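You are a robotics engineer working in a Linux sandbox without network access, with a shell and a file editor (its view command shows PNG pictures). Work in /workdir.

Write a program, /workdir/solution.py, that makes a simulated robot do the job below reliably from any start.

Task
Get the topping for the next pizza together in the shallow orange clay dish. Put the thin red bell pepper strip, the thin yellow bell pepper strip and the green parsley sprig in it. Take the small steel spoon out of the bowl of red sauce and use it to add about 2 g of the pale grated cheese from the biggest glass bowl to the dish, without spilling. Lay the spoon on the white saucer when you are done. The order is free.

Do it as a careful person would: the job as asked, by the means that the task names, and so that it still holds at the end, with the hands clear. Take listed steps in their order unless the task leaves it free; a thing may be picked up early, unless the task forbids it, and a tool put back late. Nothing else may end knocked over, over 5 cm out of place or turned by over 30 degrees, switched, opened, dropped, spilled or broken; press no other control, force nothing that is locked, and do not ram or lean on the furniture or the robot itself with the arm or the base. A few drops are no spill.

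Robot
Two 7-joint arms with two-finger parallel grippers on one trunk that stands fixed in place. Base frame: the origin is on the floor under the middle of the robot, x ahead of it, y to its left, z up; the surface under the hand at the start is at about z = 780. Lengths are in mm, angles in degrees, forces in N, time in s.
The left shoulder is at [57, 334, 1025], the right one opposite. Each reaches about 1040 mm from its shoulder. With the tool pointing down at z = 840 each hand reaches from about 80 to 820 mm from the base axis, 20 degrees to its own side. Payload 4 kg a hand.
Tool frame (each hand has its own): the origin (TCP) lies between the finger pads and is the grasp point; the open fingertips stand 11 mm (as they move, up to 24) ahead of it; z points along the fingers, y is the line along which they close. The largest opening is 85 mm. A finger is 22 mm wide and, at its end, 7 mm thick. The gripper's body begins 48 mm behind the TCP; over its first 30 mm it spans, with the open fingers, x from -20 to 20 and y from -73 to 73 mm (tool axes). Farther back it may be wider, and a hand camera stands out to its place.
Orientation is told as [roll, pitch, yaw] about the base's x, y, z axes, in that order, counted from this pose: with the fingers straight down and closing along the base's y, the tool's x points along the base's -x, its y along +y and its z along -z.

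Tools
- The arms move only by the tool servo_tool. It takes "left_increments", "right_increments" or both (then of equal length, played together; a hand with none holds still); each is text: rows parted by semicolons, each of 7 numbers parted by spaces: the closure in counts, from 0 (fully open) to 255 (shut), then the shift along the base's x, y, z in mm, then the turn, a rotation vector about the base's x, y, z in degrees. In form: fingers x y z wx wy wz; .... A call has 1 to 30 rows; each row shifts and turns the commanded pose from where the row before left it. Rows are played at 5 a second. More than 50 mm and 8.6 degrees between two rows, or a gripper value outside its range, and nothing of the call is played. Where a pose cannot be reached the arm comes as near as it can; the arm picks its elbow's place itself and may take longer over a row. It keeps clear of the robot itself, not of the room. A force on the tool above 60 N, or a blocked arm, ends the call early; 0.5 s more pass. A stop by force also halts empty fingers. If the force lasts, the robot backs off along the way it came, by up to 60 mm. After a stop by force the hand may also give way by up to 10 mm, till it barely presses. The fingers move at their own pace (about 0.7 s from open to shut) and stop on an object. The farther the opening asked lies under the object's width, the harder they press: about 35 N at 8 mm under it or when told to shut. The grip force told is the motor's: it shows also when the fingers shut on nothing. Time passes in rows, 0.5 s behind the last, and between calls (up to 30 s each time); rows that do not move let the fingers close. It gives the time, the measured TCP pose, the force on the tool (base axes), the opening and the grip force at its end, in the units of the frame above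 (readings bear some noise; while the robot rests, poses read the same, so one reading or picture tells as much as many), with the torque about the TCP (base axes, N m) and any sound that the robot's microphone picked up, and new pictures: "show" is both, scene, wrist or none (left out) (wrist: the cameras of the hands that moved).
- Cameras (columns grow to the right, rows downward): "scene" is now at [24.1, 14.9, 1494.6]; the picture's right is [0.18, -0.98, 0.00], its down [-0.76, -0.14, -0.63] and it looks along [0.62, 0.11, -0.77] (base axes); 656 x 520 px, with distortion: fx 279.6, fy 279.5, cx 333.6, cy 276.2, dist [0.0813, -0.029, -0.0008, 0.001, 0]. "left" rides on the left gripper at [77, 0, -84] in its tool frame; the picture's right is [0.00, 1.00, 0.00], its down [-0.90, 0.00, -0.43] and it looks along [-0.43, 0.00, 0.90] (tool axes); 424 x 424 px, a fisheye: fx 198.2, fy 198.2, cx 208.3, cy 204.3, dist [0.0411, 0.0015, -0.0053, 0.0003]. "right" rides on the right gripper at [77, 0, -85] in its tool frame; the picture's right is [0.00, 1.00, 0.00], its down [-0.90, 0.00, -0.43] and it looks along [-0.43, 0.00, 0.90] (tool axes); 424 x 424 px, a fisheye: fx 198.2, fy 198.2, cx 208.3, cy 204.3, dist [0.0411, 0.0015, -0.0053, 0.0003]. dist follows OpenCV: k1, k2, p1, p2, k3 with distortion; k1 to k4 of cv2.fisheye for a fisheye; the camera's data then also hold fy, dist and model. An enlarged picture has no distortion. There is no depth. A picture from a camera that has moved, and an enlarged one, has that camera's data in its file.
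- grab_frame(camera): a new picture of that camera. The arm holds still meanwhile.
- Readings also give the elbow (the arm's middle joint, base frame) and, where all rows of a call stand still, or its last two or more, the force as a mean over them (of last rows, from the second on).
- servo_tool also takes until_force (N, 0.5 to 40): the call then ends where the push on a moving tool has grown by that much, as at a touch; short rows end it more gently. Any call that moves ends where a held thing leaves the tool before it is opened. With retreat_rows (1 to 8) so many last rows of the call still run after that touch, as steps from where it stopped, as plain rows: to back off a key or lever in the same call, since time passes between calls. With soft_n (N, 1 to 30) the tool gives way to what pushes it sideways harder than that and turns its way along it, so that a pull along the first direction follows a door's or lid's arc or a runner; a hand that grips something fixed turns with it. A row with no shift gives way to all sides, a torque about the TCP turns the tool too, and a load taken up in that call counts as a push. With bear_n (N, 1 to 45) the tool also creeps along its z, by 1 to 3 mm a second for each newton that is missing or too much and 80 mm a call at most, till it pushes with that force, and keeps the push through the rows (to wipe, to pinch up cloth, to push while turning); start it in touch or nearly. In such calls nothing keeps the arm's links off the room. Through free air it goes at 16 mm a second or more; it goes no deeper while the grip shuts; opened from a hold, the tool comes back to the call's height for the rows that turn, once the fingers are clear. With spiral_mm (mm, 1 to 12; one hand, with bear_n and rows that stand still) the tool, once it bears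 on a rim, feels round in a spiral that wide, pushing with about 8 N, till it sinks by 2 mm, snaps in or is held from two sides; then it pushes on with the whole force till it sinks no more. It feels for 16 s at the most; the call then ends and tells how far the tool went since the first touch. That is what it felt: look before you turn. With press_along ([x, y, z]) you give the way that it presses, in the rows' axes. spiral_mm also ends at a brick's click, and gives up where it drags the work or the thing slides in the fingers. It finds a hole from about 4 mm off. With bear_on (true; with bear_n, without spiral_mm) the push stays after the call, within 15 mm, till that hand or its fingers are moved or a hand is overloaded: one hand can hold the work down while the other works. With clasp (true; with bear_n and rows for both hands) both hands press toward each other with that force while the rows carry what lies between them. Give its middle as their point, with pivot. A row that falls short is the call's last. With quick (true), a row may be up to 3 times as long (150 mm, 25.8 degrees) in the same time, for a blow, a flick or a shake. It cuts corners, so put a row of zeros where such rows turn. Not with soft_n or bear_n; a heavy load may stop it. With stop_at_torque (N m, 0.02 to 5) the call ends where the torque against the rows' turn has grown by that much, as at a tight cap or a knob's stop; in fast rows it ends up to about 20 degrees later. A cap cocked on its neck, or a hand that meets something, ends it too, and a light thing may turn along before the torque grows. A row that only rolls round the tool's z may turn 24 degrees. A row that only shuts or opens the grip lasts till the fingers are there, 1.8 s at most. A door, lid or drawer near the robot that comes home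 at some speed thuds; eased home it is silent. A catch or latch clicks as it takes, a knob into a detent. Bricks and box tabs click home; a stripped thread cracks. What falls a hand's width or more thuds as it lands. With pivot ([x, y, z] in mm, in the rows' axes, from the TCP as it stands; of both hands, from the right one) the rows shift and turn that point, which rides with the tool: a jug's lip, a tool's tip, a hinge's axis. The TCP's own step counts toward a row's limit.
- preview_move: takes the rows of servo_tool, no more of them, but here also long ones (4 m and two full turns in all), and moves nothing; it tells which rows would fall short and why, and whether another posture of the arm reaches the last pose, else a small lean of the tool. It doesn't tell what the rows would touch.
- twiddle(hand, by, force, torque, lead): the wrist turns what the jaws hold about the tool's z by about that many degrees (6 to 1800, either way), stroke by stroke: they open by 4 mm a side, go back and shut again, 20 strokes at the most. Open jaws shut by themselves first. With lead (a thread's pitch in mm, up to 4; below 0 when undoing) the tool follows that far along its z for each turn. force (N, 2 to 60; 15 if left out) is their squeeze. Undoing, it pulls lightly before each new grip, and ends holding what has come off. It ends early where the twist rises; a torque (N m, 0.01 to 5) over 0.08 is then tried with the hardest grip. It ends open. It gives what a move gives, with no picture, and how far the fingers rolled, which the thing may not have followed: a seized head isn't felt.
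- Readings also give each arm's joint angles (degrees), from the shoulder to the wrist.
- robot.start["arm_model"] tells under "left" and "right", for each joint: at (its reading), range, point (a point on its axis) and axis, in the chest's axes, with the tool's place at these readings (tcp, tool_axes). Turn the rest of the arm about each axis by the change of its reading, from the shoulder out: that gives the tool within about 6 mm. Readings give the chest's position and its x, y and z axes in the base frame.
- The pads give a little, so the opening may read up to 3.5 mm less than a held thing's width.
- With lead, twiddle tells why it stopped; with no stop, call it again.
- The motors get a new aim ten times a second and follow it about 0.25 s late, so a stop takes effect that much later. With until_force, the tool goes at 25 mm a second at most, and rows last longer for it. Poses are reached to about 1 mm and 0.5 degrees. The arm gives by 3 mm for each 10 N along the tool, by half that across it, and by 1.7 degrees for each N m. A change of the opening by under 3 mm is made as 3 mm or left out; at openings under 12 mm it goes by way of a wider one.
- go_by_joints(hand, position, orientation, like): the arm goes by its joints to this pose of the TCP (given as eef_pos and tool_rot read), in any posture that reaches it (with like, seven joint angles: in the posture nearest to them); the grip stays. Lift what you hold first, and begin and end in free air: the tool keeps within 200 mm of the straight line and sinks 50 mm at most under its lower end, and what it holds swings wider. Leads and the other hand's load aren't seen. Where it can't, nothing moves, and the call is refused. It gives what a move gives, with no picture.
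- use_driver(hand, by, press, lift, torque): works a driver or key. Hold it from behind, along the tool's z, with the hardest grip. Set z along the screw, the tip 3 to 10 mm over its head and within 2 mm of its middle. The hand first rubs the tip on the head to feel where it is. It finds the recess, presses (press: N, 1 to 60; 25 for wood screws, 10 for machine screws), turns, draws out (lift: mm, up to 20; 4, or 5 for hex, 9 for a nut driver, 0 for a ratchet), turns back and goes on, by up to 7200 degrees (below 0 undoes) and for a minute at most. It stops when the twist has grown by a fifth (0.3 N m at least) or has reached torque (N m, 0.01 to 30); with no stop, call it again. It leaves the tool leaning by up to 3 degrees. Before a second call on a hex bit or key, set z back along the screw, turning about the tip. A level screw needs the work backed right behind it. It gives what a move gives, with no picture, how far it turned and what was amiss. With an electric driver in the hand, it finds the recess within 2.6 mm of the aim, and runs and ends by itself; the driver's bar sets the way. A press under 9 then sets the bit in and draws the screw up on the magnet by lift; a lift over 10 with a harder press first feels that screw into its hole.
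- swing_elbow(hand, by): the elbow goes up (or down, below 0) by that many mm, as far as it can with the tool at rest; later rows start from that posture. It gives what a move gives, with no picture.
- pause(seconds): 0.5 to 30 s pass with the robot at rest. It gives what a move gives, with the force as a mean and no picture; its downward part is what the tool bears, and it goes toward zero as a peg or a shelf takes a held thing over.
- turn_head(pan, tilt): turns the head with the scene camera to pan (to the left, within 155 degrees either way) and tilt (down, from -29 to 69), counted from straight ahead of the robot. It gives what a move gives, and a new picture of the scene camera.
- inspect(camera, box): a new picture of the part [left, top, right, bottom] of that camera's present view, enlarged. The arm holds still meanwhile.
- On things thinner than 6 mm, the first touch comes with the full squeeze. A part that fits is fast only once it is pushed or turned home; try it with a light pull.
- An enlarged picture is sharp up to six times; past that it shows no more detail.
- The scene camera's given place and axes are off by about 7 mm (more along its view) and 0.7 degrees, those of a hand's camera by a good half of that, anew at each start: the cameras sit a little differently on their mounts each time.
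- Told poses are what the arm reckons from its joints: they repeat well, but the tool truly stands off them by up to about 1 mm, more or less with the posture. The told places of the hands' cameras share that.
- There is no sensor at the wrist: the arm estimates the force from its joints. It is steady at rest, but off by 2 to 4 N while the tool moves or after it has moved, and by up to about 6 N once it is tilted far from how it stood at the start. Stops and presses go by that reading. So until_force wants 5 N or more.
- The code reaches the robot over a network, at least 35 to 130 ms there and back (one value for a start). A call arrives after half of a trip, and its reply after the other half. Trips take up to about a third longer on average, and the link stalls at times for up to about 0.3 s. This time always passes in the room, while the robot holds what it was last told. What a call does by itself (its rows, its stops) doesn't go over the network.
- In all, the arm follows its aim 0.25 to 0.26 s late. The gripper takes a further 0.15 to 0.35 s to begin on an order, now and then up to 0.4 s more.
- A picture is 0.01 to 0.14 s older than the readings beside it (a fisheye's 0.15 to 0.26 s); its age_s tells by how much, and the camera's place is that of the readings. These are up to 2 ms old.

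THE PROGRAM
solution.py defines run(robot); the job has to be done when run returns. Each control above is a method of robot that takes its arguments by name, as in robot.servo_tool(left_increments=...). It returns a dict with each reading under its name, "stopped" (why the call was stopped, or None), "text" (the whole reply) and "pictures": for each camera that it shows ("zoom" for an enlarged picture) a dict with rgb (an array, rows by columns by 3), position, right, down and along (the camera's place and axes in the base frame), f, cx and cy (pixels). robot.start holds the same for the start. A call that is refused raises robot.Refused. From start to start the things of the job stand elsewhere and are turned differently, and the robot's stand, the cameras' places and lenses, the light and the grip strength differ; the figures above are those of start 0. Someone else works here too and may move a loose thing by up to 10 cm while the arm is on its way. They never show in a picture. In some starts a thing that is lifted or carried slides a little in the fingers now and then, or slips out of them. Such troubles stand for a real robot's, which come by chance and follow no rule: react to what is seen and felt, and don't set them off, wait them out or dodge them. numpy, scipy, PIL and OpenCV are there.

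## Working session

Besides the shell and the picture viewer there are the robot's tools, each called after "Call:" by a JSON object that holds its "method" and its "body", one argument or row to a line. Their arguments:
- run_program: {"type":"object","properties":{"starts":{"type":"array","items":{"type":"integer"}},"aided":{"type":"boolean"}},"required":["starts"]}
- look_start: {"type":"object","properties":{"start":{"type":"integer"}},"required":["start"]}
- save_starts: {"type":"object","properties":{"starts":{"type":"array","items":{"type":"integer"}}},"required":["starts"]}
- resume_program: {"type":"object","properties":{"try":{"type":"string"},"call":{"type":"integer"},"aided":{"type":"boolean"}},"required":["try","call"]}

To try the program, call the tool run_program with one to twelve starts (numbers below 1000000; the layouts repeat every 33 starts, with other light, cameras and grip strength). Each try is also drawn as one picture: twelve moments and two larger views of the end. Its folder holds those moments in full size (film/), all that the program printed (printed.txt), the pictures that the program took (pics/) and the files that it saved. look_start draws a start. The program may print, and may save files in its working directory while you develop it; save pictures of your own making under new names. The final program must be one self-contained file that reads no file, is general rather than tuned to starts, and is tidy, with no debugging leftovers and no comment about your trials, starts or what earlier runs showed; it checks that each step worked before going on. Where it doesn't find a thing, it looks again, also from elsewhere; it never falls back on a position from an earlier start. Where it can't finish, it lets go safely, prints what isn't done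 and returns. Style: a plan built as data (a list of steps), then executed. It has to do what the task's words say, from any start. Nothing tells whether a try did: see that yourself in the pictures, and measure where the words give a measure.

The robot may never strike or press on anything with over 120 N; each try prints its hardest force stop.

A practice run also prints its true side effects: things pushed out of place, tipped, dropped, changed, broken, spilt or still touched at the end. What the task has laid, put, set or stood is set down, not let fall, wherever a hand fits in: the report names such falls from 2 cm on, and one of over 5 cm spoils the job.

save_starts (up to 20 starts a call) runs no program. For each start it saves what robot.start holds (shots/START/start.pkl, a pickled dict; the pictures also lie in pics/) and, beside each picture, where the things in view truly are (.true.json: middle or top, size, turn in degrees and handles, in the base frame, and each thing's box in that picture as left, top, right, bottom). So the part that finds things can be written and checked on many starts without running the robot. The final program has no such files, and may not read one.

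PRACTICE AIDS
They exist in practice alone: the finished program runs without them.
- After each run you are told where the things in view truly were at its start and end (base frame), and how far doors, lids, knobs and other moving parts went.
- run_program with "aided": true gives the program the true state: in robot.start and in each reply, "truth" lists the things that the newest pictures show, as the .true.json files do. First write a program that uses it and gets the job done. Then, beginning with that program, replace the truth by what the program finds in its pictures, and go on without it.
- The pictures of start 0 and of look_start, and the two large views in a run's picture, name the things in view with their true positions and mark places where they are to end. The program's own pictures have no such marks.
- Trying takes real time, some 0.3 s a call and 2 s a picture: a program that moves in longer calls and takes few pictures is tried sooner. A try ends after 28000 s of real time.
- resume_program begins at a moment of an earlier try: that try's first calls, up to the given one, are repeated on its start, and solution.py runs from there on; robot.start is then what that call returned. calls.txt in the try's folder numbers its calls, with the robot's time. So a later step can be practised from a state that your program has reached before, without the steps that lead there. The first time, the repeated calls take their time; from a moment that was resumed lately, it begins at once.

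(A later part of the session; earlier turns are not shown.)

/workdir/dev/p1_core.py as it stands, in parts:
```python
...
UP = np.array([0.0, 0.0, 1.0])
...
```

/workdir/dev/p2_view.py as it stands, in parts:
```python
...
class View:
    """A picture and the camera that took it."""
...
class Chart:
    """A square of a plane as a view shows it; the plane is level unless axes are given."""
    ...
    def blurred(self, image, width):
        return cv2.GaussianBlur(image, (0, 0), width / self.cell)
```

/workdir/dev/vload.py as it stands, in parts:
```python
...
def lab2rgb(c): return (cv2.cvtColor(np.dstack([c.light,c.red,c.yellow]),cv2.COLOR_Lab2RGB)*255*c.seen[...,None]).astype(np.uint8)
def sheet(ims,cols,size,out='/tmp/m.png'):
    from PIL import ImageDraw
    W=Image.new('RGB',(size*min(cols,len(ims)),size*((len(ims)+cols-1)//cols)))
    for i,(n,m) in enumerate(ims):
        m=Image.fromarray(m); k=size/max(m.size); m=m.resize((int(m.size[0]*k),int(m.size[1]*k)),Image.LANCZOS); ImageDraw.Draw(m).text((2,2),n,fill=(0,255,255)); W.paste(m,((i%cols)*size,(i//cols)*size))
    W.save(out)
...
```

View /tmp/m.png

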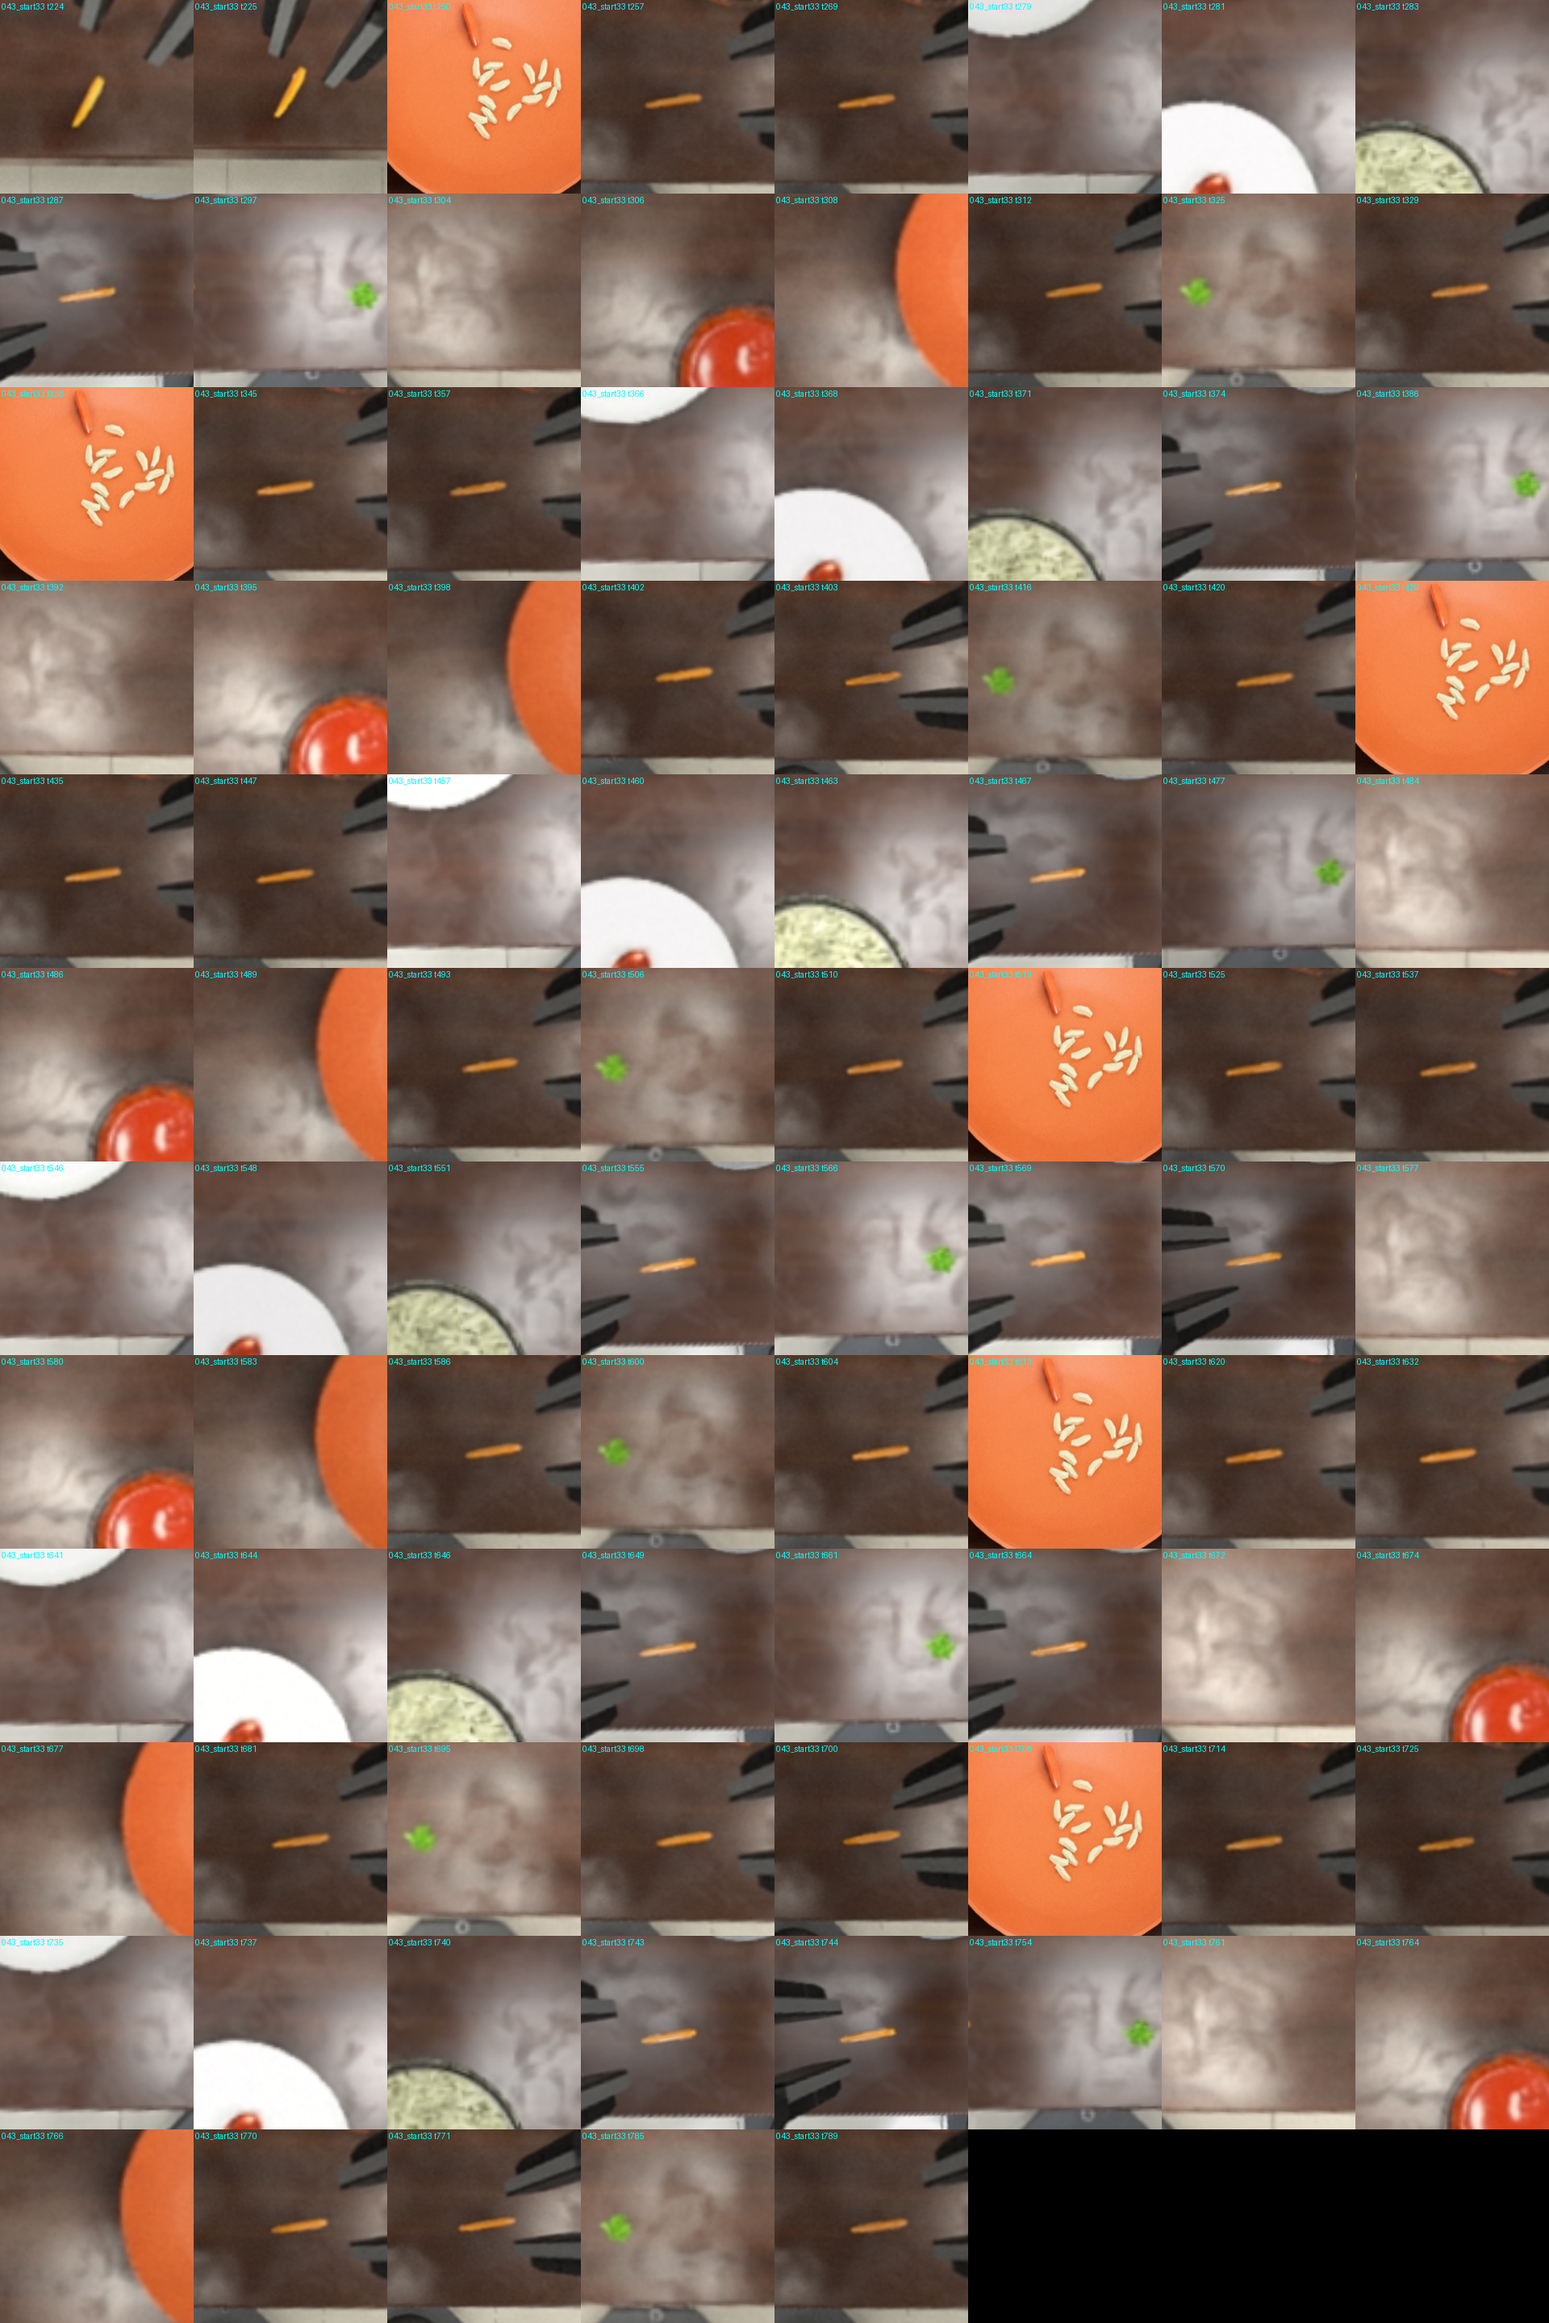

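```bash
cd /workdir && cat > /tmp/t.py <<'EOF'
exec(open('/workdir/dev/vload.py').read())
import glob
def distance(a,b): return np.linalg.norm((np.asarray(a)-b)[:2])
rows={}
for r in sorted(glob.glob('runs/02[5-7]*')+glob.glob('runs/04[23]*')):
  for d in pickle.load(open(r+'/data.pkl','rb')):
    if d['tag']!='morsel' or d['reach']!=130: continue
    v=View(d['pic'],d['shift']); c=Chart(v,d['middle']+2.5*UP,22,0.5)
    ch=c.blurred(c.chroma,0.7); mk=ch>0.8*ch.max()
    ring=np.linalg.norm(c.offsets,axis=-1)>20
    rows.setdefault(d['name'],{}).setdefault(r[5:],[]).append([np.median(x[mk]) for x in (c.light,c.red,c.yellow,c.hue,c.chroma)]+[np.percentile(c.chroma[ring],90),np.median(c.hue[ring])])
for n,v in rows.items():
    a=np.array([x for l in v.values() for x in l]); print(n,len(a),'L a b hue chroma | ground chroma90, hue')
    for p in (0,5,50,95,100): print('  ',p,np.percentile(a,p,axis=0).round())
    if 'strip' in n: print({k:np.round(np.array(l)[:,3]).astype(int).tolist()[:6] for k,l in v.items()})
a=np.array(rows['yellow pepper strip']['043_start33']); print(a[:12].round())
EOF
python /tmp/t.py
```

```text
red pepper strip 78 L a b hue chroma | ground chroma90, hue
   0 [  38.   40.   28.   32.   50.    2. -104.]
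   5 [ 42.  45.  32.  33.  57.   7. -74.]
   50 [51. 56. 41. 36. 70. 13. 46.]
   95 [58. 62. 47. 44. 77. 19. 52.]
   100 [62. 64. 49. 45. 80. 56. 55.]
{'025_start0': [38, 37], '025_start1': [36, 37], '026_start10': [37, 37], '026_start2': [33, 34], '026_start3': [32, 33], '026_start6': [37, 36], '026_start9': [36, 38, 44, 44, 45, 45], '027_start11': [36, 36], '027_start12': [37, 37], '027_start17': [37, 37], '027_start4': [34, 35], '027_start42': [38, 38], '027_start5': [36, 37], '027_start7': [35, 36], '027_start8': [36, 35], '042_start12': [37, 37], '042_start13': [32, 34], '042_start14': [34, 35], '042_start15': [36, 37], '042_start16': [34, 34], '042_start18': [34, 35], '042_start19': [34, 36], '042_start4': [34, 34], '043_start33': [38, 37], '043_start34': [35, 35], '043_start35': [32, 33], '043_start36': [36, 38], '043_start37': [33, 35, 38, 40], '043_start38': [36, 36], '043_start39': [36, 36], '043_start40': [37, 38], '043_start41': [36, 35], '043_start43': [36, 36], '043_start44': [34, 34], '043_start45': [35, 35]}
yellow pepper strip 109 L a b hue chroma | ground chroma90, hue
   0 [ 52.  -4.  43.  65.  47.   7. -16.]
   5 [56.  4. 46. 67. 50.  8. 15.]
   50 [71. 14. 60. 78. 61. 12. 48.]
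   95 [82. 21. 69. 87. 71. 17. 54.]
   100 [91. 22. 74. 95. 75. 24. 55.]
{'025_start0': [76, 73], '025_start1': [80, 80], '026_start10': [91, 81], '026_start2': [95, 86], '026_start3': [85, 84], '026_start6': [78, 73], '026_start9': [82, 80], '027_start11': [79, 77], '027_start12': [79, 76], '027_start17': [83, 81], '027_start4': [80, 78], '027_start42': [79, 78], '027_start5': [81, 76], '027_start7': [81, 82], '027_start8': [83, 82], '042_start12': [82, 77], '042_start13': [77, 75], '042_start14': [82, 80], '042_start15': [87, 84], '042_start16': [78, 78], '042_start18': [81, 81], '042_start19': [84, 82], '042_start4': [81, 78], '043_start33': [82, 78, 66, 67, 70, 68], '043_start34': [81, 81], '043_start35': [94, 90], '043_start36': [79, 76], '043_start37': [77, 76], '043_start38': [89, 82], '043_start39': [83, 85], '043_start40': [80, 80], '043_start41': [79, 79], '043_start43': [77, 77], '043_start44': [78, 77, 80, 80], '043_start45': [86, 84]}
parsley sprig 74 L a b hue chroma | ground chroma90, hue
   0 [ 50. -47.  43. 122.  54.   6.   1.]
   5 [ 52. -44.  46. 125.  58.   8.  20.]
   50 [ 60. -38.  50. 127.  63.  13.  47.]
   95 [ 69. -34.  57. 130.  71.  18.  55.]
   100 [ 77. -33.  62. 131.  78.  20.  61.]
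[[78.  9. 64. 82. 64. 17. 52.]
 [76. 14. 68. 78. 69. 17. 52.]
 [57. 20. 46. 66. 50. 13. 53.]
 [57. 20. 48. 67. 52. 12. 53.]
 [70. 19. 50. 70. 53. 10. 45.]
 [57. 20. 48. 68. 52. 12. 54.]
 [59. 20. 45. 65. 49. 13. 53.]
 [64. 21. 51. 68. 55. 13. 53.]
 [57. 19. 45. 67. 49. 12. 54.]
 [69. 16. 49. 71. 52. 10. 45.]
 [64. 21. 55. 69. 59. 12. 54.]
 [57. 21. 48. 66. 53. 12. 55.]]
```

```bash
cd /workdir && cat > /tmp/t.py <<'EOF'
exec(open('/workdir/dev/vload.py').read())
import glob,json
A=[];ims=[]
for r in sorted(glob.glob('runs/02[5-7]*')+glob.glob('runs/04[23]*')):
  D=[d for d in pickle.load(open(r+'/data.pkl','rb')) if d['tag']=='morsel' and d['reach']==84]
  if not D: continue
  d=D[-1]; v=View(d['pic'],d['shift']); c=Chart(v,d['middle']+2.5*UP,62,0.5); ins=np.linalg.norm(c.offsets,axis=-1)<60
  y=c.blurred(c.yellow-c.red,0.7)*ins*(c.chroma>38)*(c.hue<110); mk=y>0.85*y.max(); pale=ins&(c.chroma<30)&(c.light>60)
  A.append([np.median(x[ins]) for x in (c.light,c.red,c.yellow,c.hue,c.yellow-c.red)]+[np.median(x[mk]) for x in (c.hue,c.yellow-c.red,c.chroma)]+[np.median(x[pale]) for x in (c.hue,c.yellow-c.red,c.chroma)])
  ims.append((r[5:],np.ascontiguousarray(lab2rgb(c)[::-1,::-1])))
A=np.array(A); print('clay L a b hue b-a | strip hue b-a chroma | cheese hue b-a chroma')
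for p in (0,10,50,90,100): print(np.percentile(A,p,axis=0).round())
sheet(ims,9,200)
EOF
python /tmp/t.py
```

```text
clay L a b hue b-a | strip hue b-a chroma | cheese hue b-a chroma
[52. 26. 39. 48.  5. 83. 61. 50. 69.  8. 13.]
[57. 33. 44. 49.  6. 84. 63. 58. 89. 16. 16.]
[65. 38. 47. 51. 10. 91. 69. 68. 95. 21. 20.]
[ 71.  44.  52.  54.  12. 108.  77.  76. 107.  24.  24.]
[ 73.  46.  53.  55.  15. 109.  83.  78. 112.  27.  27.]
```

View /tmp/m.png

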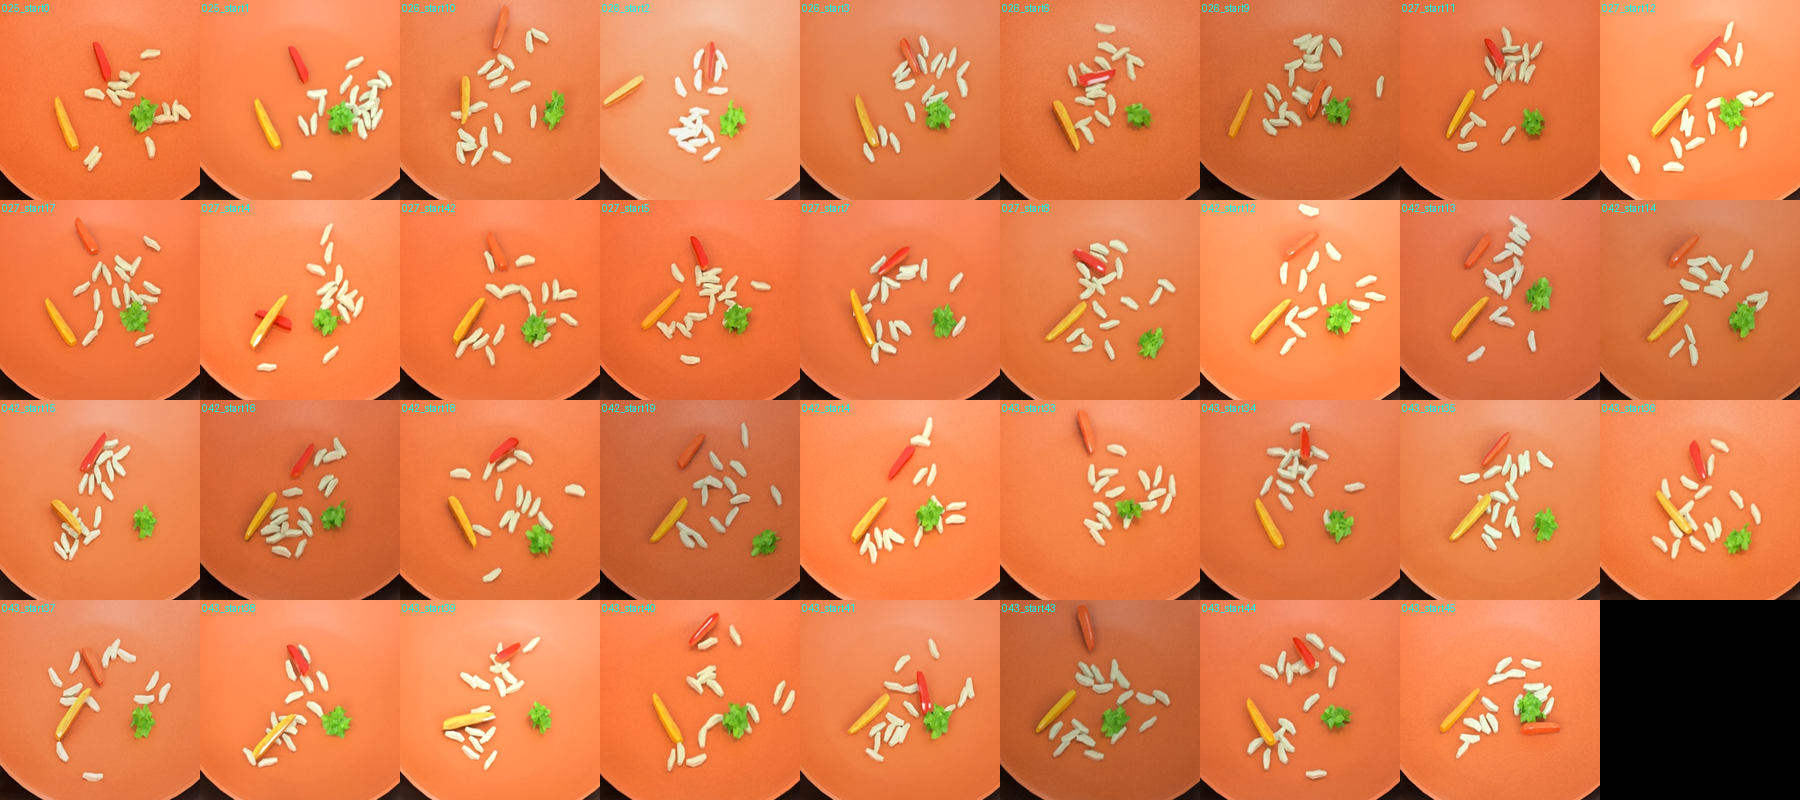

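```bash
cd /workdir && ls && wc -l dev/*.py && cat dev/p1_core.py dev/p2_view.py
```

```text
__pycache__
build.sh
cv.py
dev
dmont.py
ed.py
last.sh
lg.sh
mont.py
pics
runs
shots
solution.py
start0
summ.py
tri.py
    67 dev/base.py
    22 dev/e1.py
    10 dev/e10.py
    11 dev/e11.py
    24 dev/e12.py
    26 dev/e13.py
    52 dev/e14.py
    29 dev/e15.py
    16 dev/e16.py
    18 dev/e17.py
    38 dev/e18.py
   107 dev/e19.py
    23 dev/e2.py
    13 dev/e20.py
    12 dev/e21.py
    15 dev/e22.py
    17 dev/e23.py
    24 dev/e24.py
    18 dev/e3.py
    14 dev/e4.py
    12 dev/e5.py
    16 dev/e6.py
    31 dev/e7.py
    25 dev/e8.py
    13 dev/e9.py
    43 dev/kin.py
   240 dev/p1_core.py
   151 dev/p2_find.py
    89 dev/p2_spoon.py
    49 dev/p2_view.py
   529 dev/p3_job.py
    45 dev/vload.py
    40 dev/x_common.py
    16 dev/x_face.py
    64 dev/x_log.py
  1919 total
"""Gathers a pizza topping in the clay dish: 2 g of cheese by spoon, two pepper strips and parsley.

Lengths are in mm, angles in degrees, places in the robot's base frame.
"""
import math
from contextlib import suppress
from dataclasses import dataclass

import cv2
import numpy as np
from scipy.spatial.transform import Rotation

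UP = np.array([0.0, 0.0, 1.0])
FINGERS_DOWN = np.diag([-1.0, 1.0, -1.0])
ELBOW_OUT = np.array([-20.0, 25.0, -60.0, 85.0, 22.0, 85.0, 140.0])


class Setback(Exception):
    """A step did not go as it should; it may be tried again."""


# ---------------------------------------------------------------- geometry

def heading(azimuth):
    return np.array([math.cos(math.radians(azimuth)), math.sin(math.radians(azimuth)), 0.0])


def bearing(vector):
    return math.degrees(math.atan2(vector[1], vector[0]))


def at_height(place, z):
    return np.array([place[0], place[1], z], float)


def turn_by(vector):
    return Rotation.from_rotvec(vector, degrees=True).as_matrix()


def turn_between(first, second):
    return Rotation.from_matrix(second @ first.T).as_rotvec(degrees=True)


def tool_axes(azimuth, lean=0.0, roll=0.0):
    """The camera's side faces the azimuth, the fingers lean that way, and roll about themselves."""
    return turn_by(UP * (azimuth + 180)) @ turn_by([0, lean, 0]) @ FINGERS_DOWN @ turn_by(UP * roll)


@dataclass
class Pose:
    position: np.ndarray
    axes: np.ndarray

    @classmethod
    def placing(cls, point, target, axes):
        """The pose with these axes that brings a point of the tool frame to the target."""
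        return cls(np.asarray(target, float) - axes @ point, axes)

    def to_base(self, point):
        return self.position + np.asarray(point) @ self.axes.T

    def to_tool(self, point):
        return (np.asarray(point) - self.position) @ self.axes

    def shifted(self, shift):
        return Pose(self.position + shift, self.axes)

    def at_height(self, z):
        return Pose(at_height(self.position, z), self.axes)


# ---------------------------------------------------------------- arms

class Linkage:
    """Foretells an arm's joint angles: the servo moves the joints as little as it can."""

    def __init__(self, start, side):
        model, chest = start["arm_model"][side], np.array(start["chest position"])
        axes = np.array(start["chest axes"])
        self.angles, self.limits = np.array(model["at"]), np.array(model["range"])
        self.points = chest + np.array(model["point"]) @ axes
        self.hinges = np.array(model["axis"]) @ axes
        self.tool = Pose(chest + np.array(model["tcp"]) @ axes, (np.array(model["tool_axes"]) @ axes).T)
        self.home = self._chain(ELBOW_OUT)[0]

    def _chain(self, joints):
        turn, shift, hinges, points = np.eye(3), np.zeros(3), [], []
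        turns = turn_by(self.hinges * (joints - self.angles)[:, None])
        for hinge, point, own in zip(self.hinges, self.points, turns):
            hinges.append(turn @ hinge)
            points.append(turn @ point + shift)
            shift, turn = shift + turn @ (point - own @ point), turn @ own
        return Pose(turn @ self.tool.position + shift, turn @ self.tool.axes), np.array(hinges), np.array(points)

    def follow(self, joints, poses):
        """The joints at the last pose, and the least room to a limit or a straight wrist on the way."""
        joints, room = np.array(joints, float), math.inf
        for pose in poses:
            for _ in range(5):
                tool, hinges, points = self._chain(joints)
                miss = np.r_[(pose.position - tool.position) / 1000, np.radians(turn_between(tool.axes, pose.axes))]
                if np.linalg.norm(miss) < 0.002:
                    break
                rates = np.vstack([np.cross(hinges, tool.position - points).T / 1000, hinges.T])
                joints += np.degrees(rates.T @ np.linalg.solve(rates @ rates.T + 1e-4 * np.eye(6), miss))
            else:
                return joints, -90.0
            room = min(room, np.min(joints - self.limits[:, 0]), np.min(self.limits[:, 1] - joints),
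                       joints[5], (points[3, 2] - 900) / 4)
        return joints, room


class Link:
    """Passes calls to the robot and keeps the newest readings."""

    def __init__(self, robot):
        self.robot, self.readings = robot, robot.start

    def call(self, control, **arguments):
        try:
            reply = getattr(self.robot, control)(**arguments)
        except self.robot.Refused as refusal:
            raise Setback(f"{control} was refused: {refusal}") from None
        if "left_eef_pos" in reply:
            self.readings = reply
        return reply


class Arm:
    def __init__(self, link, side):
        self.link, self.side = link, side
        self.sign = 1 if side == "left" else -1
        self.linkage = Linkage(link.robot.start, side)
        self.shoulder = self.linkage.points[1]
        self.closure = 0

    def _reading(self, name):
        return self.link.readings[f"{self.side}_{name}"]

    @property
    def pose(self):
        turn = Rotation.from_euler("xyz", self._reading("tool_rot"), degrees=True).as_matrix()
        return Pose(np.array(self._reading("eef_pos"), float), turn @ FINGERS_DOWN)

    @property
    def joints(self):
        return np.array(self._reading("joint angles"))

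    @property
    def width(self):
        return self._reading("grip_width")

    @property
    def holds(self):
        return self._reading("grip_force") > 1 and self.width > 0.8

    def _swing_and_yaw(self, axes):
        """Splits an orientation; the yaw is counted within the range that this wrist can turn through."""
        turn = axes @ FINGERS_DOWN
        _, _, z, w = Rotation.from_matrix(turn).as_quat()
        middle = 115 * self.sign
        yaw = (2 * math.degrees(math.atan2(z, w)) - middle + 180) % 360 - 180 + middle
        return np.r_[turn_between(turn_by(UP * yaw), turn)[:2], yaw]

    def _between(self, first, poses, step, turn, pivot=np.zeros(3)):
        """Poses in even steps, with the pivot (tool frame) on straight lines."""
        steps = []
        for pose in poses:
            here, there = first.to_base(pivot), pose.to_base(pivot)
            angles, change = self._swing_and_yaw(first.axes), self._swing_and_yaw(pose.axes)
            change -= angles
            count = max(1, math.ceil(np.linalg.norm(there - here) / step), math.ceil(np.linalg.norm(change) / turn))
            for share in np.arange(1, count + 1) / count:
                x, y, yaw = angles + share * change
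                axes = turn_by([x, y, 0]) @ turn_by(UP * yaw) @ FINGERS_DOWN
                steps.append(Pose.placing(pivot, here + share * (there - here), axes))
            first = pose
        return steps

    def posture(self, pose):
        """The joints at this pose with the elbow up and out."""
        yaw = self._swing_and_yaw(pose.axes)[2]
        upright = Pose(pose.position - 310 * (pose.axes[:, 2] + UP), turn_by(UP * yaw) @ FINGERS_DOWN)
        return self.linkage.follow(ELBOW_OUT, self._between(self.linkage.home, [upright, pose], 40, 10))[0]

    def room(self, poses):
        """How far from its limits the arm stays through these poses."""
        steps = poses[:1] + self._between(poses[0], poses[1:], 40, 10)
        return self.linkage.follow(self.posture(poses[0]), steps)[1]

    def play(self, rows, **options):
        """Plays rows of shift and turn; tells why they were stopped, or None."""
        for first in range(0, len(rows), 30):
            text = "; ".join(f"{self.closure} " + " ".join(f"{value:.3f}" for value in row)
                             for row in rows[first:first + 30])
            stopped = self.link.call("servo_tool", **{f"{self.side}_increments": text}, **options)["stopped"]
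            if stopped:
                return stopped
        return None

    def _rows(self, poses, step, turn, pivot):
        steps = [self.pose] + self._between(self.pose, poses, step, turn, pivot)
        return [np.r_[second.position - first.position, turn_between(first.axes, second.axes)]
                for first, second in zip(steps, steps[1:])]

    def move(self, *poses, step=35.0, turn=7.0, pivot=np.zeros(3), **options):
        """Goes through the poses, by at most so many mm and degrees a row."""
        stopped = self.play(self._rows(poses, step, turn, pivot), **options)
        if stopped:
            raise Setback(f"the {self.side} arm was {stopped}")
        if (np.linalg.norm(self.pose.position - poses[-1].position) > 5
                or np.linalg.norm(turn_between(self.pose.axes, poses[-1].axes)) > 3):
            raise Setback(f"the {self.side} arm fell short of its aim")

    def feel(self, pose, step=1.5, force=6.0):
        """Creeps toward the pose; tells whether something was touched."""
        return self.play(self._rows([pose], step, 2.0, np.zeros(3)), until_force=force) is not None

    def adjust(self, pose):
        """Takes a pose nearby to a fraction of a millimetre."""
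        for _ in range(3):
            if np.linalg.norm(self.pose.position - pose.position) > 0.3:
                self.play([np.r_[pose.position - self.pose.position, 0, 0, 0]])

    def set_opening(self, width):
        """The fingers go to this opening with the next move."""
        self.closure = round(255 * (1 - width / 85))

    def grip(self, width):
        self.set_opening(width)
        self.play(np.zeros((1, 6)))
        self.play(np.zeros((2, 6)))

    def settle_at(self, pose):
        """Takes this pose with the elbow up and out; the hand has to be well clear of everything."""
        posture = self.posture(pose)
        if np.abs(posture - self.joints).max() > 20:
            orientation = Rotation.from_matrix(pose.axes @ FINGERS_DOWN).as_euler("xyz", degrees=True)
            self.link.call("go_by_joints", hand=self.side, position=pose.position.tolist(),
                           orientation=orientation.tolist(), like=posture.tolist())


# ---------------------------------------------------------------- pictures

class View:
    """A picture and the camera that took it."""

    def __init__(self, picture, shift=np.zeros(3)):
        self.picture = picture
        self.camera = Pose(np.array(picture["position"]) + shift,
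                           np.array([picture["right"], picture["down"], picture["along"]]).T)

    def project(self, points):
        picture, k = self.picture, self.picture.get("dist")
        x, y, z = np.moveaxis(self.camera.to_tool(points), -1, 0)
        if picture.get("model") == "fisheye":
            side = np.hypot(x, y) + 1e-9
            scale = np.polyval([k[3], 0, k[2], 0, k[1], 0, k[0], 0, 1, 0], np.arctan2(side, z)) / side
        else:
            scale = 1 / np.maximum(z, 1e-6)
            if k is not None:
                scale = scale * np.polyval([k[4], k[1], k[0], 1], (x * x + y * y) * scale ** 2)
        return np.stack([picture["cx"] + picture["f"] * x * scale,
                         picture["cy"] + picture.get("fy", picture["f"]) * y * scale], -1)

    def sample(self, points):
        """The CIELAB colours seen at a grid of points, and which of the points are in the picture."""
        pixels = self.project(points).clip(-9, 9999).astype(np.float32)
        rgb = self.picture["rgb"]
        seen = np.all((pixels >= 0) & (pixels <= np.array(rgb.shape[1::-1]) - 1), axis=-1)
        colours = cv2.remap(rgb, pixels, None, cv2.INTER_LINEAR, borderMode=cv2.BORDER_REPLICATE)
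        return cv2.cvtColor(colours.astype(np.float32) / 255, cv2.COLOR_RGB2Lab), seen


class Chart:
    """A square of a plane as a view shows it; the plane is level unless axes are given."""

    def __init__(self, view, middle, reach, cell=1.0, axes=np.eye(3)):
        steps = np.arange(-round(reach / cell), round(reach / cell) + 1) * cell
        self.cell = cell
        self.offsets = np.stack(np.meshgrid(steps, steps, indexing="ij"), -1)
        self.points = middle + self.offsets @ axes.T[:2]
        lab, self.seen = view.sample(self.points)
        self.light, self.red, self.yellow = np.moveaxis(lab, -1, 0)
        self.chroma = np.hypot(self.red, self.yellow)
        self.hue = np.degrees(np.arctan2(self.yellow, self.red))

    def blurred(self, image, width):
        return cv2.GaussianBlur(image, (0, 0), width / self.cell)
```

```bash
cd /workdir && cat dev/p2_find.py dev/p2_spoon.py
```

```text
# ---------------------------------------------------------------- finding things

def ramp(value, zero, one):
    return np.clip((value - zero) / (one - zero), 0, 1)


def hued(chart, low, high):
    return ramp(chart.hue, low - 3, low + 1) * ramp(chart.hue, high + 3, high - 1)


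def clay_tint(chart):
    return hued(chart, 45, 80) * ramp(chart.light + chart.chroma, 80, 100) * ramp(chart.chroma, 16, 24)


def china_tint(chart):
    return ramp(chart.light, 62, 78) * ramp(chart.chroma, 16, 11)


def cheese_tint(chart):
    return ramp(chart.light, 45, 62) * ramp(chart.yellow - chart.red, 9, 16) * ramp(chart.chroma, 42, 33) \
        * hued(chart, 85, 150)


def sauce_tint(chart):
    grain = cv2.GaussianBlur(np.abs(chart.light - chart.blurred(chart.light, 4)), (0, 0), 2 / chart.cell)
    return hued(chart, 36, 47) * ramp(chart.chroma, 40, 52) * ramp(grain, 4, 1)


VESSEL_FIT = 0.42


@dataclass(eq=False)
class Vessel:
    """A round vessel, known by a disc of one tint: its own face or what it holds."""
    name: str
    radius: float
    rim: float
    floor: float
    disc_radius: float
    disc_height: float
    tint: callable
    place: np.ndarray = None

    @property
    def bottom(self):
        return at_height(self.place, self.floor)

    def spot(self, view, middle, reach):
        """Takes its place from the view; tells whether it is there to be seen."""
        place, fit = self.find(view, middle, reach)
        if fit > VESSEL_FIT:
            self.place = place
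        return fit > VESSEL_FIT

    def find(self, view, middle, reach):
        """The middle of the best disc within reach of a point, and how well it fits, up to 1."""
        for cell in (3.0, 1.0):
            chart = Chart(view, at_height(middle, self.disc_height), reach + self.disc_radius + 16, cell)
            span = round((self.disc_radius + 15) / cell)
            beyond = np.hypot(*np.mgrid[-span:span + 1, -span:span + 1]) * cell - self.disc_radius
            inside, ring = ramp(beyond, 0, -cell), ramp(beyond, 0, cell) * (beyond < 14)
            edge = inside * (beyond > -14)
            kernel = (inside / inside.sum() + edge / edge.sum()) / 2 - ring / ring.sum()
            fit = cv2.filter2D((self.tint(chart) * chart.seen).astype(np.float32), -1, kernel)
            fit[np.abs(chart.offsets).max(-1) > reach] = 0
            middle, reach = chart.points[np.unravel_index(fit.argmax(), fit.shape)], 5
        return middle, fit.max()


def make_vessels():
    return (Vessel("clay dish", 84, 806, 785, 83, 805, clay_tint),
            Vessel("saucer", 70, 797, 784, 69, 796, china_tint),
            Vessel("cheese bowl", 56, 833, 813, 46, 814, cheese_tint),
            Vessel("sauce bowl", 43, 818, 797, 31, 797, sauce_tint))


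PAD = 6.9
FINGERTIP_EDGE = np.array([9.7, 0.0, 23.4])


def find_camera_shift(view, tool, opening):
    """How far a hand's camera sits from its told place, by the fingertips before a plain ground."""
    camera = tool.to_tool(view.camera.position)
    sight = (FINGERTIP_EDGE - camera) / np.linalg.norm(FINGERTIP_EDGE - camera)
    across = np.cross([0, 1, 0], sight)
    chart = Chart(view, tool.to_base(FINGERTIP_EDGE), 32, 0.125, tool.axes @ np.c_[across, [0, 1, 0], sight])
    lab = np.dstack([chart.light, chart.red, chart.yellow])
    ground = np.median(lab[chart.seen & (chart.offsets[..., 0] > 12)], axis=0)
    fingers = (np.linalg.norm(lab - ground, axis=-1) > 32) & chart.seen & (np.abs(chart.offsets[..., 0]) < 15)
    rows = np.flatnonzero(fingers.sum(1) * chart.cell > 8)
    if len(rows) < 20:
        return None
    sideways = chart.offsets[rows[-12:-6]][fingers[rows[-12:-6]]][:, 1]
    left, right = sideways[sideways < sideways.mean()], sideways[sideways > sideways.mean()]
    scale = (opening + PAD) / (right.mean() - left.mean())
    edge = FINGERTIP_EDGE + across * chart.offsets[rows[-1], 0, 0] + [0, (left.mean() + right.mean()) / 2, 0]
    shift = FINGERTIP_EDGE - scale * (edge - camera) - camera
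    return shift if np.linalg.norm(shift) < 25 else None


@dataclass
class Sighting:
    place: np.ndarray
    azimuth: float
    fit: float
    spots: np.ndarray = None

    def breadth(self, direction):
        return np.ptp(self.spots @ direction)


@dataclass(eq=False)
class Morsel:
    """A small thing of one strong colour, and the opening at which the fingers meet it."""
    name: str
    hues: tuple
    tint: tuple
    length: float
    width: float
    height: float
    opening: float
    tender: bool = False
    mirrors_clay: bool = False

    def find(self, view, middle, reach):
        """What looks like it within reach of a point of the ground, the best first."""
        chart = Chart(view, middle + UP * self.height / 2, reach + 25, 0.5)
        strength = (self.tint[0] * chart.red + self.tint[1] * chart.yellow) * hued(chart, *self.hues) * chart.seen
        tinted = strength > np.maximum(1, cv2.dilate(strength.astype(np.float32), np.ones((61, 61))) / 2)
        whole = cv2.morphologyEx(tinted.astype(np.uint8), cv2.MORPH_CLOSE, np.ones((7, 7)))
        crowd = cv2.boxFilter(whole.astype(np.float32), -1, (121, 121), normalize=False)
        _, labels, boxes, centres = cv2.connectedComponentsWithStats(whole)
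        sightings = []
        for label in np.flatnonzero(boxes[1:, cv2.CC_STAT_AREA] * chart.cell ** 2 > 30) + 1:
            spots = chart.points[labels == label]
            across, along = np.linalg.eigh(np.cov(spots.T[:2]))[1].T
            extent = np.percentile(spots[:, :2] @ np.c_[along, across], [1, 99], axis=0)
            place = at_height(np.c_[along, across] @ extent.mean(0), middle[2])
            misfit = np.log((np.ptp(extent, axis=0) + chart.cell) / [self.length, self.width + 1]) / [0.4, 0.55]
            alone = min(1, len(spots) / max(1, crowd[int(centres[label, 1]), int(centres[label, 0])]))
            if np.abs(place - middle).max() < reach:
                sightings.append(Sighting(place, bearing(along), alone * math.exp(-misfit @ misfit / 2), spots))
        return sorted(sightings, key=lambda sighting: -sighting.fit)


def make_morsels():
    return (Morsel("red pepper strip", (10, 52), (0.059, -0.035), 23, 6, 5, 20, mirrors_clay=True),
            Morsel("yellow pepper strip", (65, 113), (-0.036, 0.036), 32, 6, 5, 20),
            Morsel("parsley sprig", (113, 160), (-0.055, 0), 19, 16, 8, 32, tender=True))


HANDLE_PITCH = 24.0
HANDLE_END_HEIGHT = 830.0
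HANDLE_END_RADIUS = 63.0
SHRED_AREA = 46.0

# The handle is held by its faces, at 36 degrees to the fingers: the spoon's axes and bowl in the tool frame.
SPOON_IN_HAND = turn_by([0, -54, 0]) @ turn_by([-90, 0, 0])
SPOON_BOWL = np.array([42.8, -7.5, 75.6])
SPOON_TIP = 17.0


def spoon_axes(azimuth, pitch, roll=0.0):
    """x runs from the handle's end down toward the spoon's bowl, which opens toward z."""
    return turn_by(UP * azimuth) @ turn_by([0, pitch, 0]) @ turn_by([roll, 0, 0])


def find_handle(view, guesses, reach):
    """The end of a handle that sticks out of a bowl: a grey stripe near one of the guesses."""
    best = None
    for guess in guesses:
        chart = Chart(view, guess.place, reach + 32, 0.5, spoon_axes(guess.azimuth, HANDLE_PITCH))
        grey = chart.blurred(0.3 * chart.light - chart.red - 0.5 * chart.yellow, 0.5)
        stripe = ramp(grey - np.maximum(np.roll(grey, 13, 1), np.roll(grey, -13, 1)), 0, 12) * chart.seen
        along, across = np.mgrid[-60:61, -12:13] * chart.cell
        weight = np.exp(-(across / 2.5) ** 2) * np.where(along < 0, -1.0 * (along > -6), 1 + (along < 6))
        fit = cv2.filter2D(stripe.astype(np.float32), -1, weight / weight[weight > 0].sum())
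        fit[np.abs(chart.offsets).max(-1) > reach] = 0
        if best is None or fit.max() > best.fit:
            sight = chart.points[np.unravel_index(fit.argmax(), fit.shape)] - view.camera.position
            end = view.camera.position + sight * (HANDLE_END_HEIGHT - view.camera.position[2]) / sight[2]
            best = Sighting(end, guess.azimuth, fit.max())
    return best


def measure_slide(view, tool):
    """How far the held spoon's red tip stands beyond its place in a fresh grip."""
    chart = Chart(view, tool.to_base(SPOON_BOWL), 40, 0.5, tool.axes @ SPOON_IN_HAND[:, (0, 2, 1)])
    red = (hued(chart, 15, 48) * ramp(chart.chroma, 24, 36) > 0.5) & (np.abs(chart.offsets[..., 1]) < 10)
    _, labels, boxes, _ = cv2.connectedComponentsWithStats(red.astype(np.uint8))
    if len(boxes) < 2 or boxes[1:, cv2.CC_STAT_AREA].max() * chart.cell ** 2 < 40:
        return None
    return chart.offsets[labels == boxes[1:, cv2.CC_STAT_AREA].argmax() + 1][:, 0].max() - SPOON_TIP


def contrast_to_clay(view, dish):
    """A chart of the dish, and how the colour at each of its points differs from the bare clay's."""
    chart = Chart(view, dish.bottom + 2 * UP, 70, 0.33)
    lab = chart.blurred(np.dstack([chart.light, chart.red, chart.yellow]), 0.4)
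    clay = cv2.medianBlur(np.clip(lab * 2 + 20, 0, 255).astype(np.uint8), 151) / 2 - 10
    return chart, (lab - clay) * (np.linalg.norm(chart.offsets, axis=-1, keepdims=True) < 64)


def shows_dark_strip(view, dish):
    """A red strip on its side mirrors the clay, and shows only as a darker bar."""
    chart, contrast = contrast_to_clay(view, dish)
    darker = np.clip(contrast @ [-0.7, 1, 0], -12, 12).astype(np.float32)
    offsets = np.moveaxis(np.mgrid[-30:31, -30:31], 0, -1) * chart.cell
    bars = ((np.abs(offsets @ turn_by(UP * azimuth)[:2, :2]) < (9, 2)).all(-1) for azimuth in range(0, 180, 15))
    return max(cv2.filter2D(darker, -1, bar / bar.sum()).max() for bar in bars) > 7.5


def count_shreds(view, dish):
    """How many shreds of cheese lie in the dish, by the pale patches on the clay."""
    chart, contrast = contrast_to_clay(view, dish)
    paler = contrast @ [0.5, -1, -0.5]
    pale = paler > np.maximum(20, cv2.dilate(paler, np.ones((15, 15))) / 2)
    areas = cv2.connectedComponentsWithStats(pale.astype(np.uint8))[2][1:, cv2.CC_STAT_AREA] * chart.cell ** 2
    return int(np.round(areas / SHRED_AREA + 0.1).sum())


def gauge_load(empty, loaded, bowl):
    """About how many shreds lie on the spoon's bowl, from views before and after scooping."""
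    before, after = (Chart(view, bowl, 45, 0.5) for view in (empty, loaded))
    sauce = before.blurred((hued(before, 20, 55) * ramp(before.chroma, 40, 50)).astype(np.float32), 8)
    sauce[np.abs(before.offsets).max(-1) > 18] = 0
    near = np.linalg.norm(before.offsets - before.offsets[np.unravel_index(sauce.argmax(), sauce.shape)], axis=-1) < 26
    was_pale, is_pale = ((chart.light > 60) & (chart.red < 12) for chart in (before, after))
    new = near & is_pale & ~cv2.dilate(was_pale.astype(np.uint8), np.ones((3, 3))).astype(bool)
    area = cv2.morphologyEx(new.astype(np.uint8), cv2.MORPH_OPEN, np.ones((4, 4))).sum() * after.cell ** 2
    return round(area / SHRED_AREA + (area / 190) ** 2)


def shows_spoon(view, saucer):
    """Whether the spoon's bowl, red with sauce, lies well inside the saucer."""
    chart = Chart(view, saucer.bottom, saucer.radius)
    inside = np.linalg.norm(chart.offsets, axis=-1) < saucer.radius - 15
    return (hued(chart, 15, 60) * (chart.red > 12) * inside).sum() * chart.cell ** 2 > 300
```

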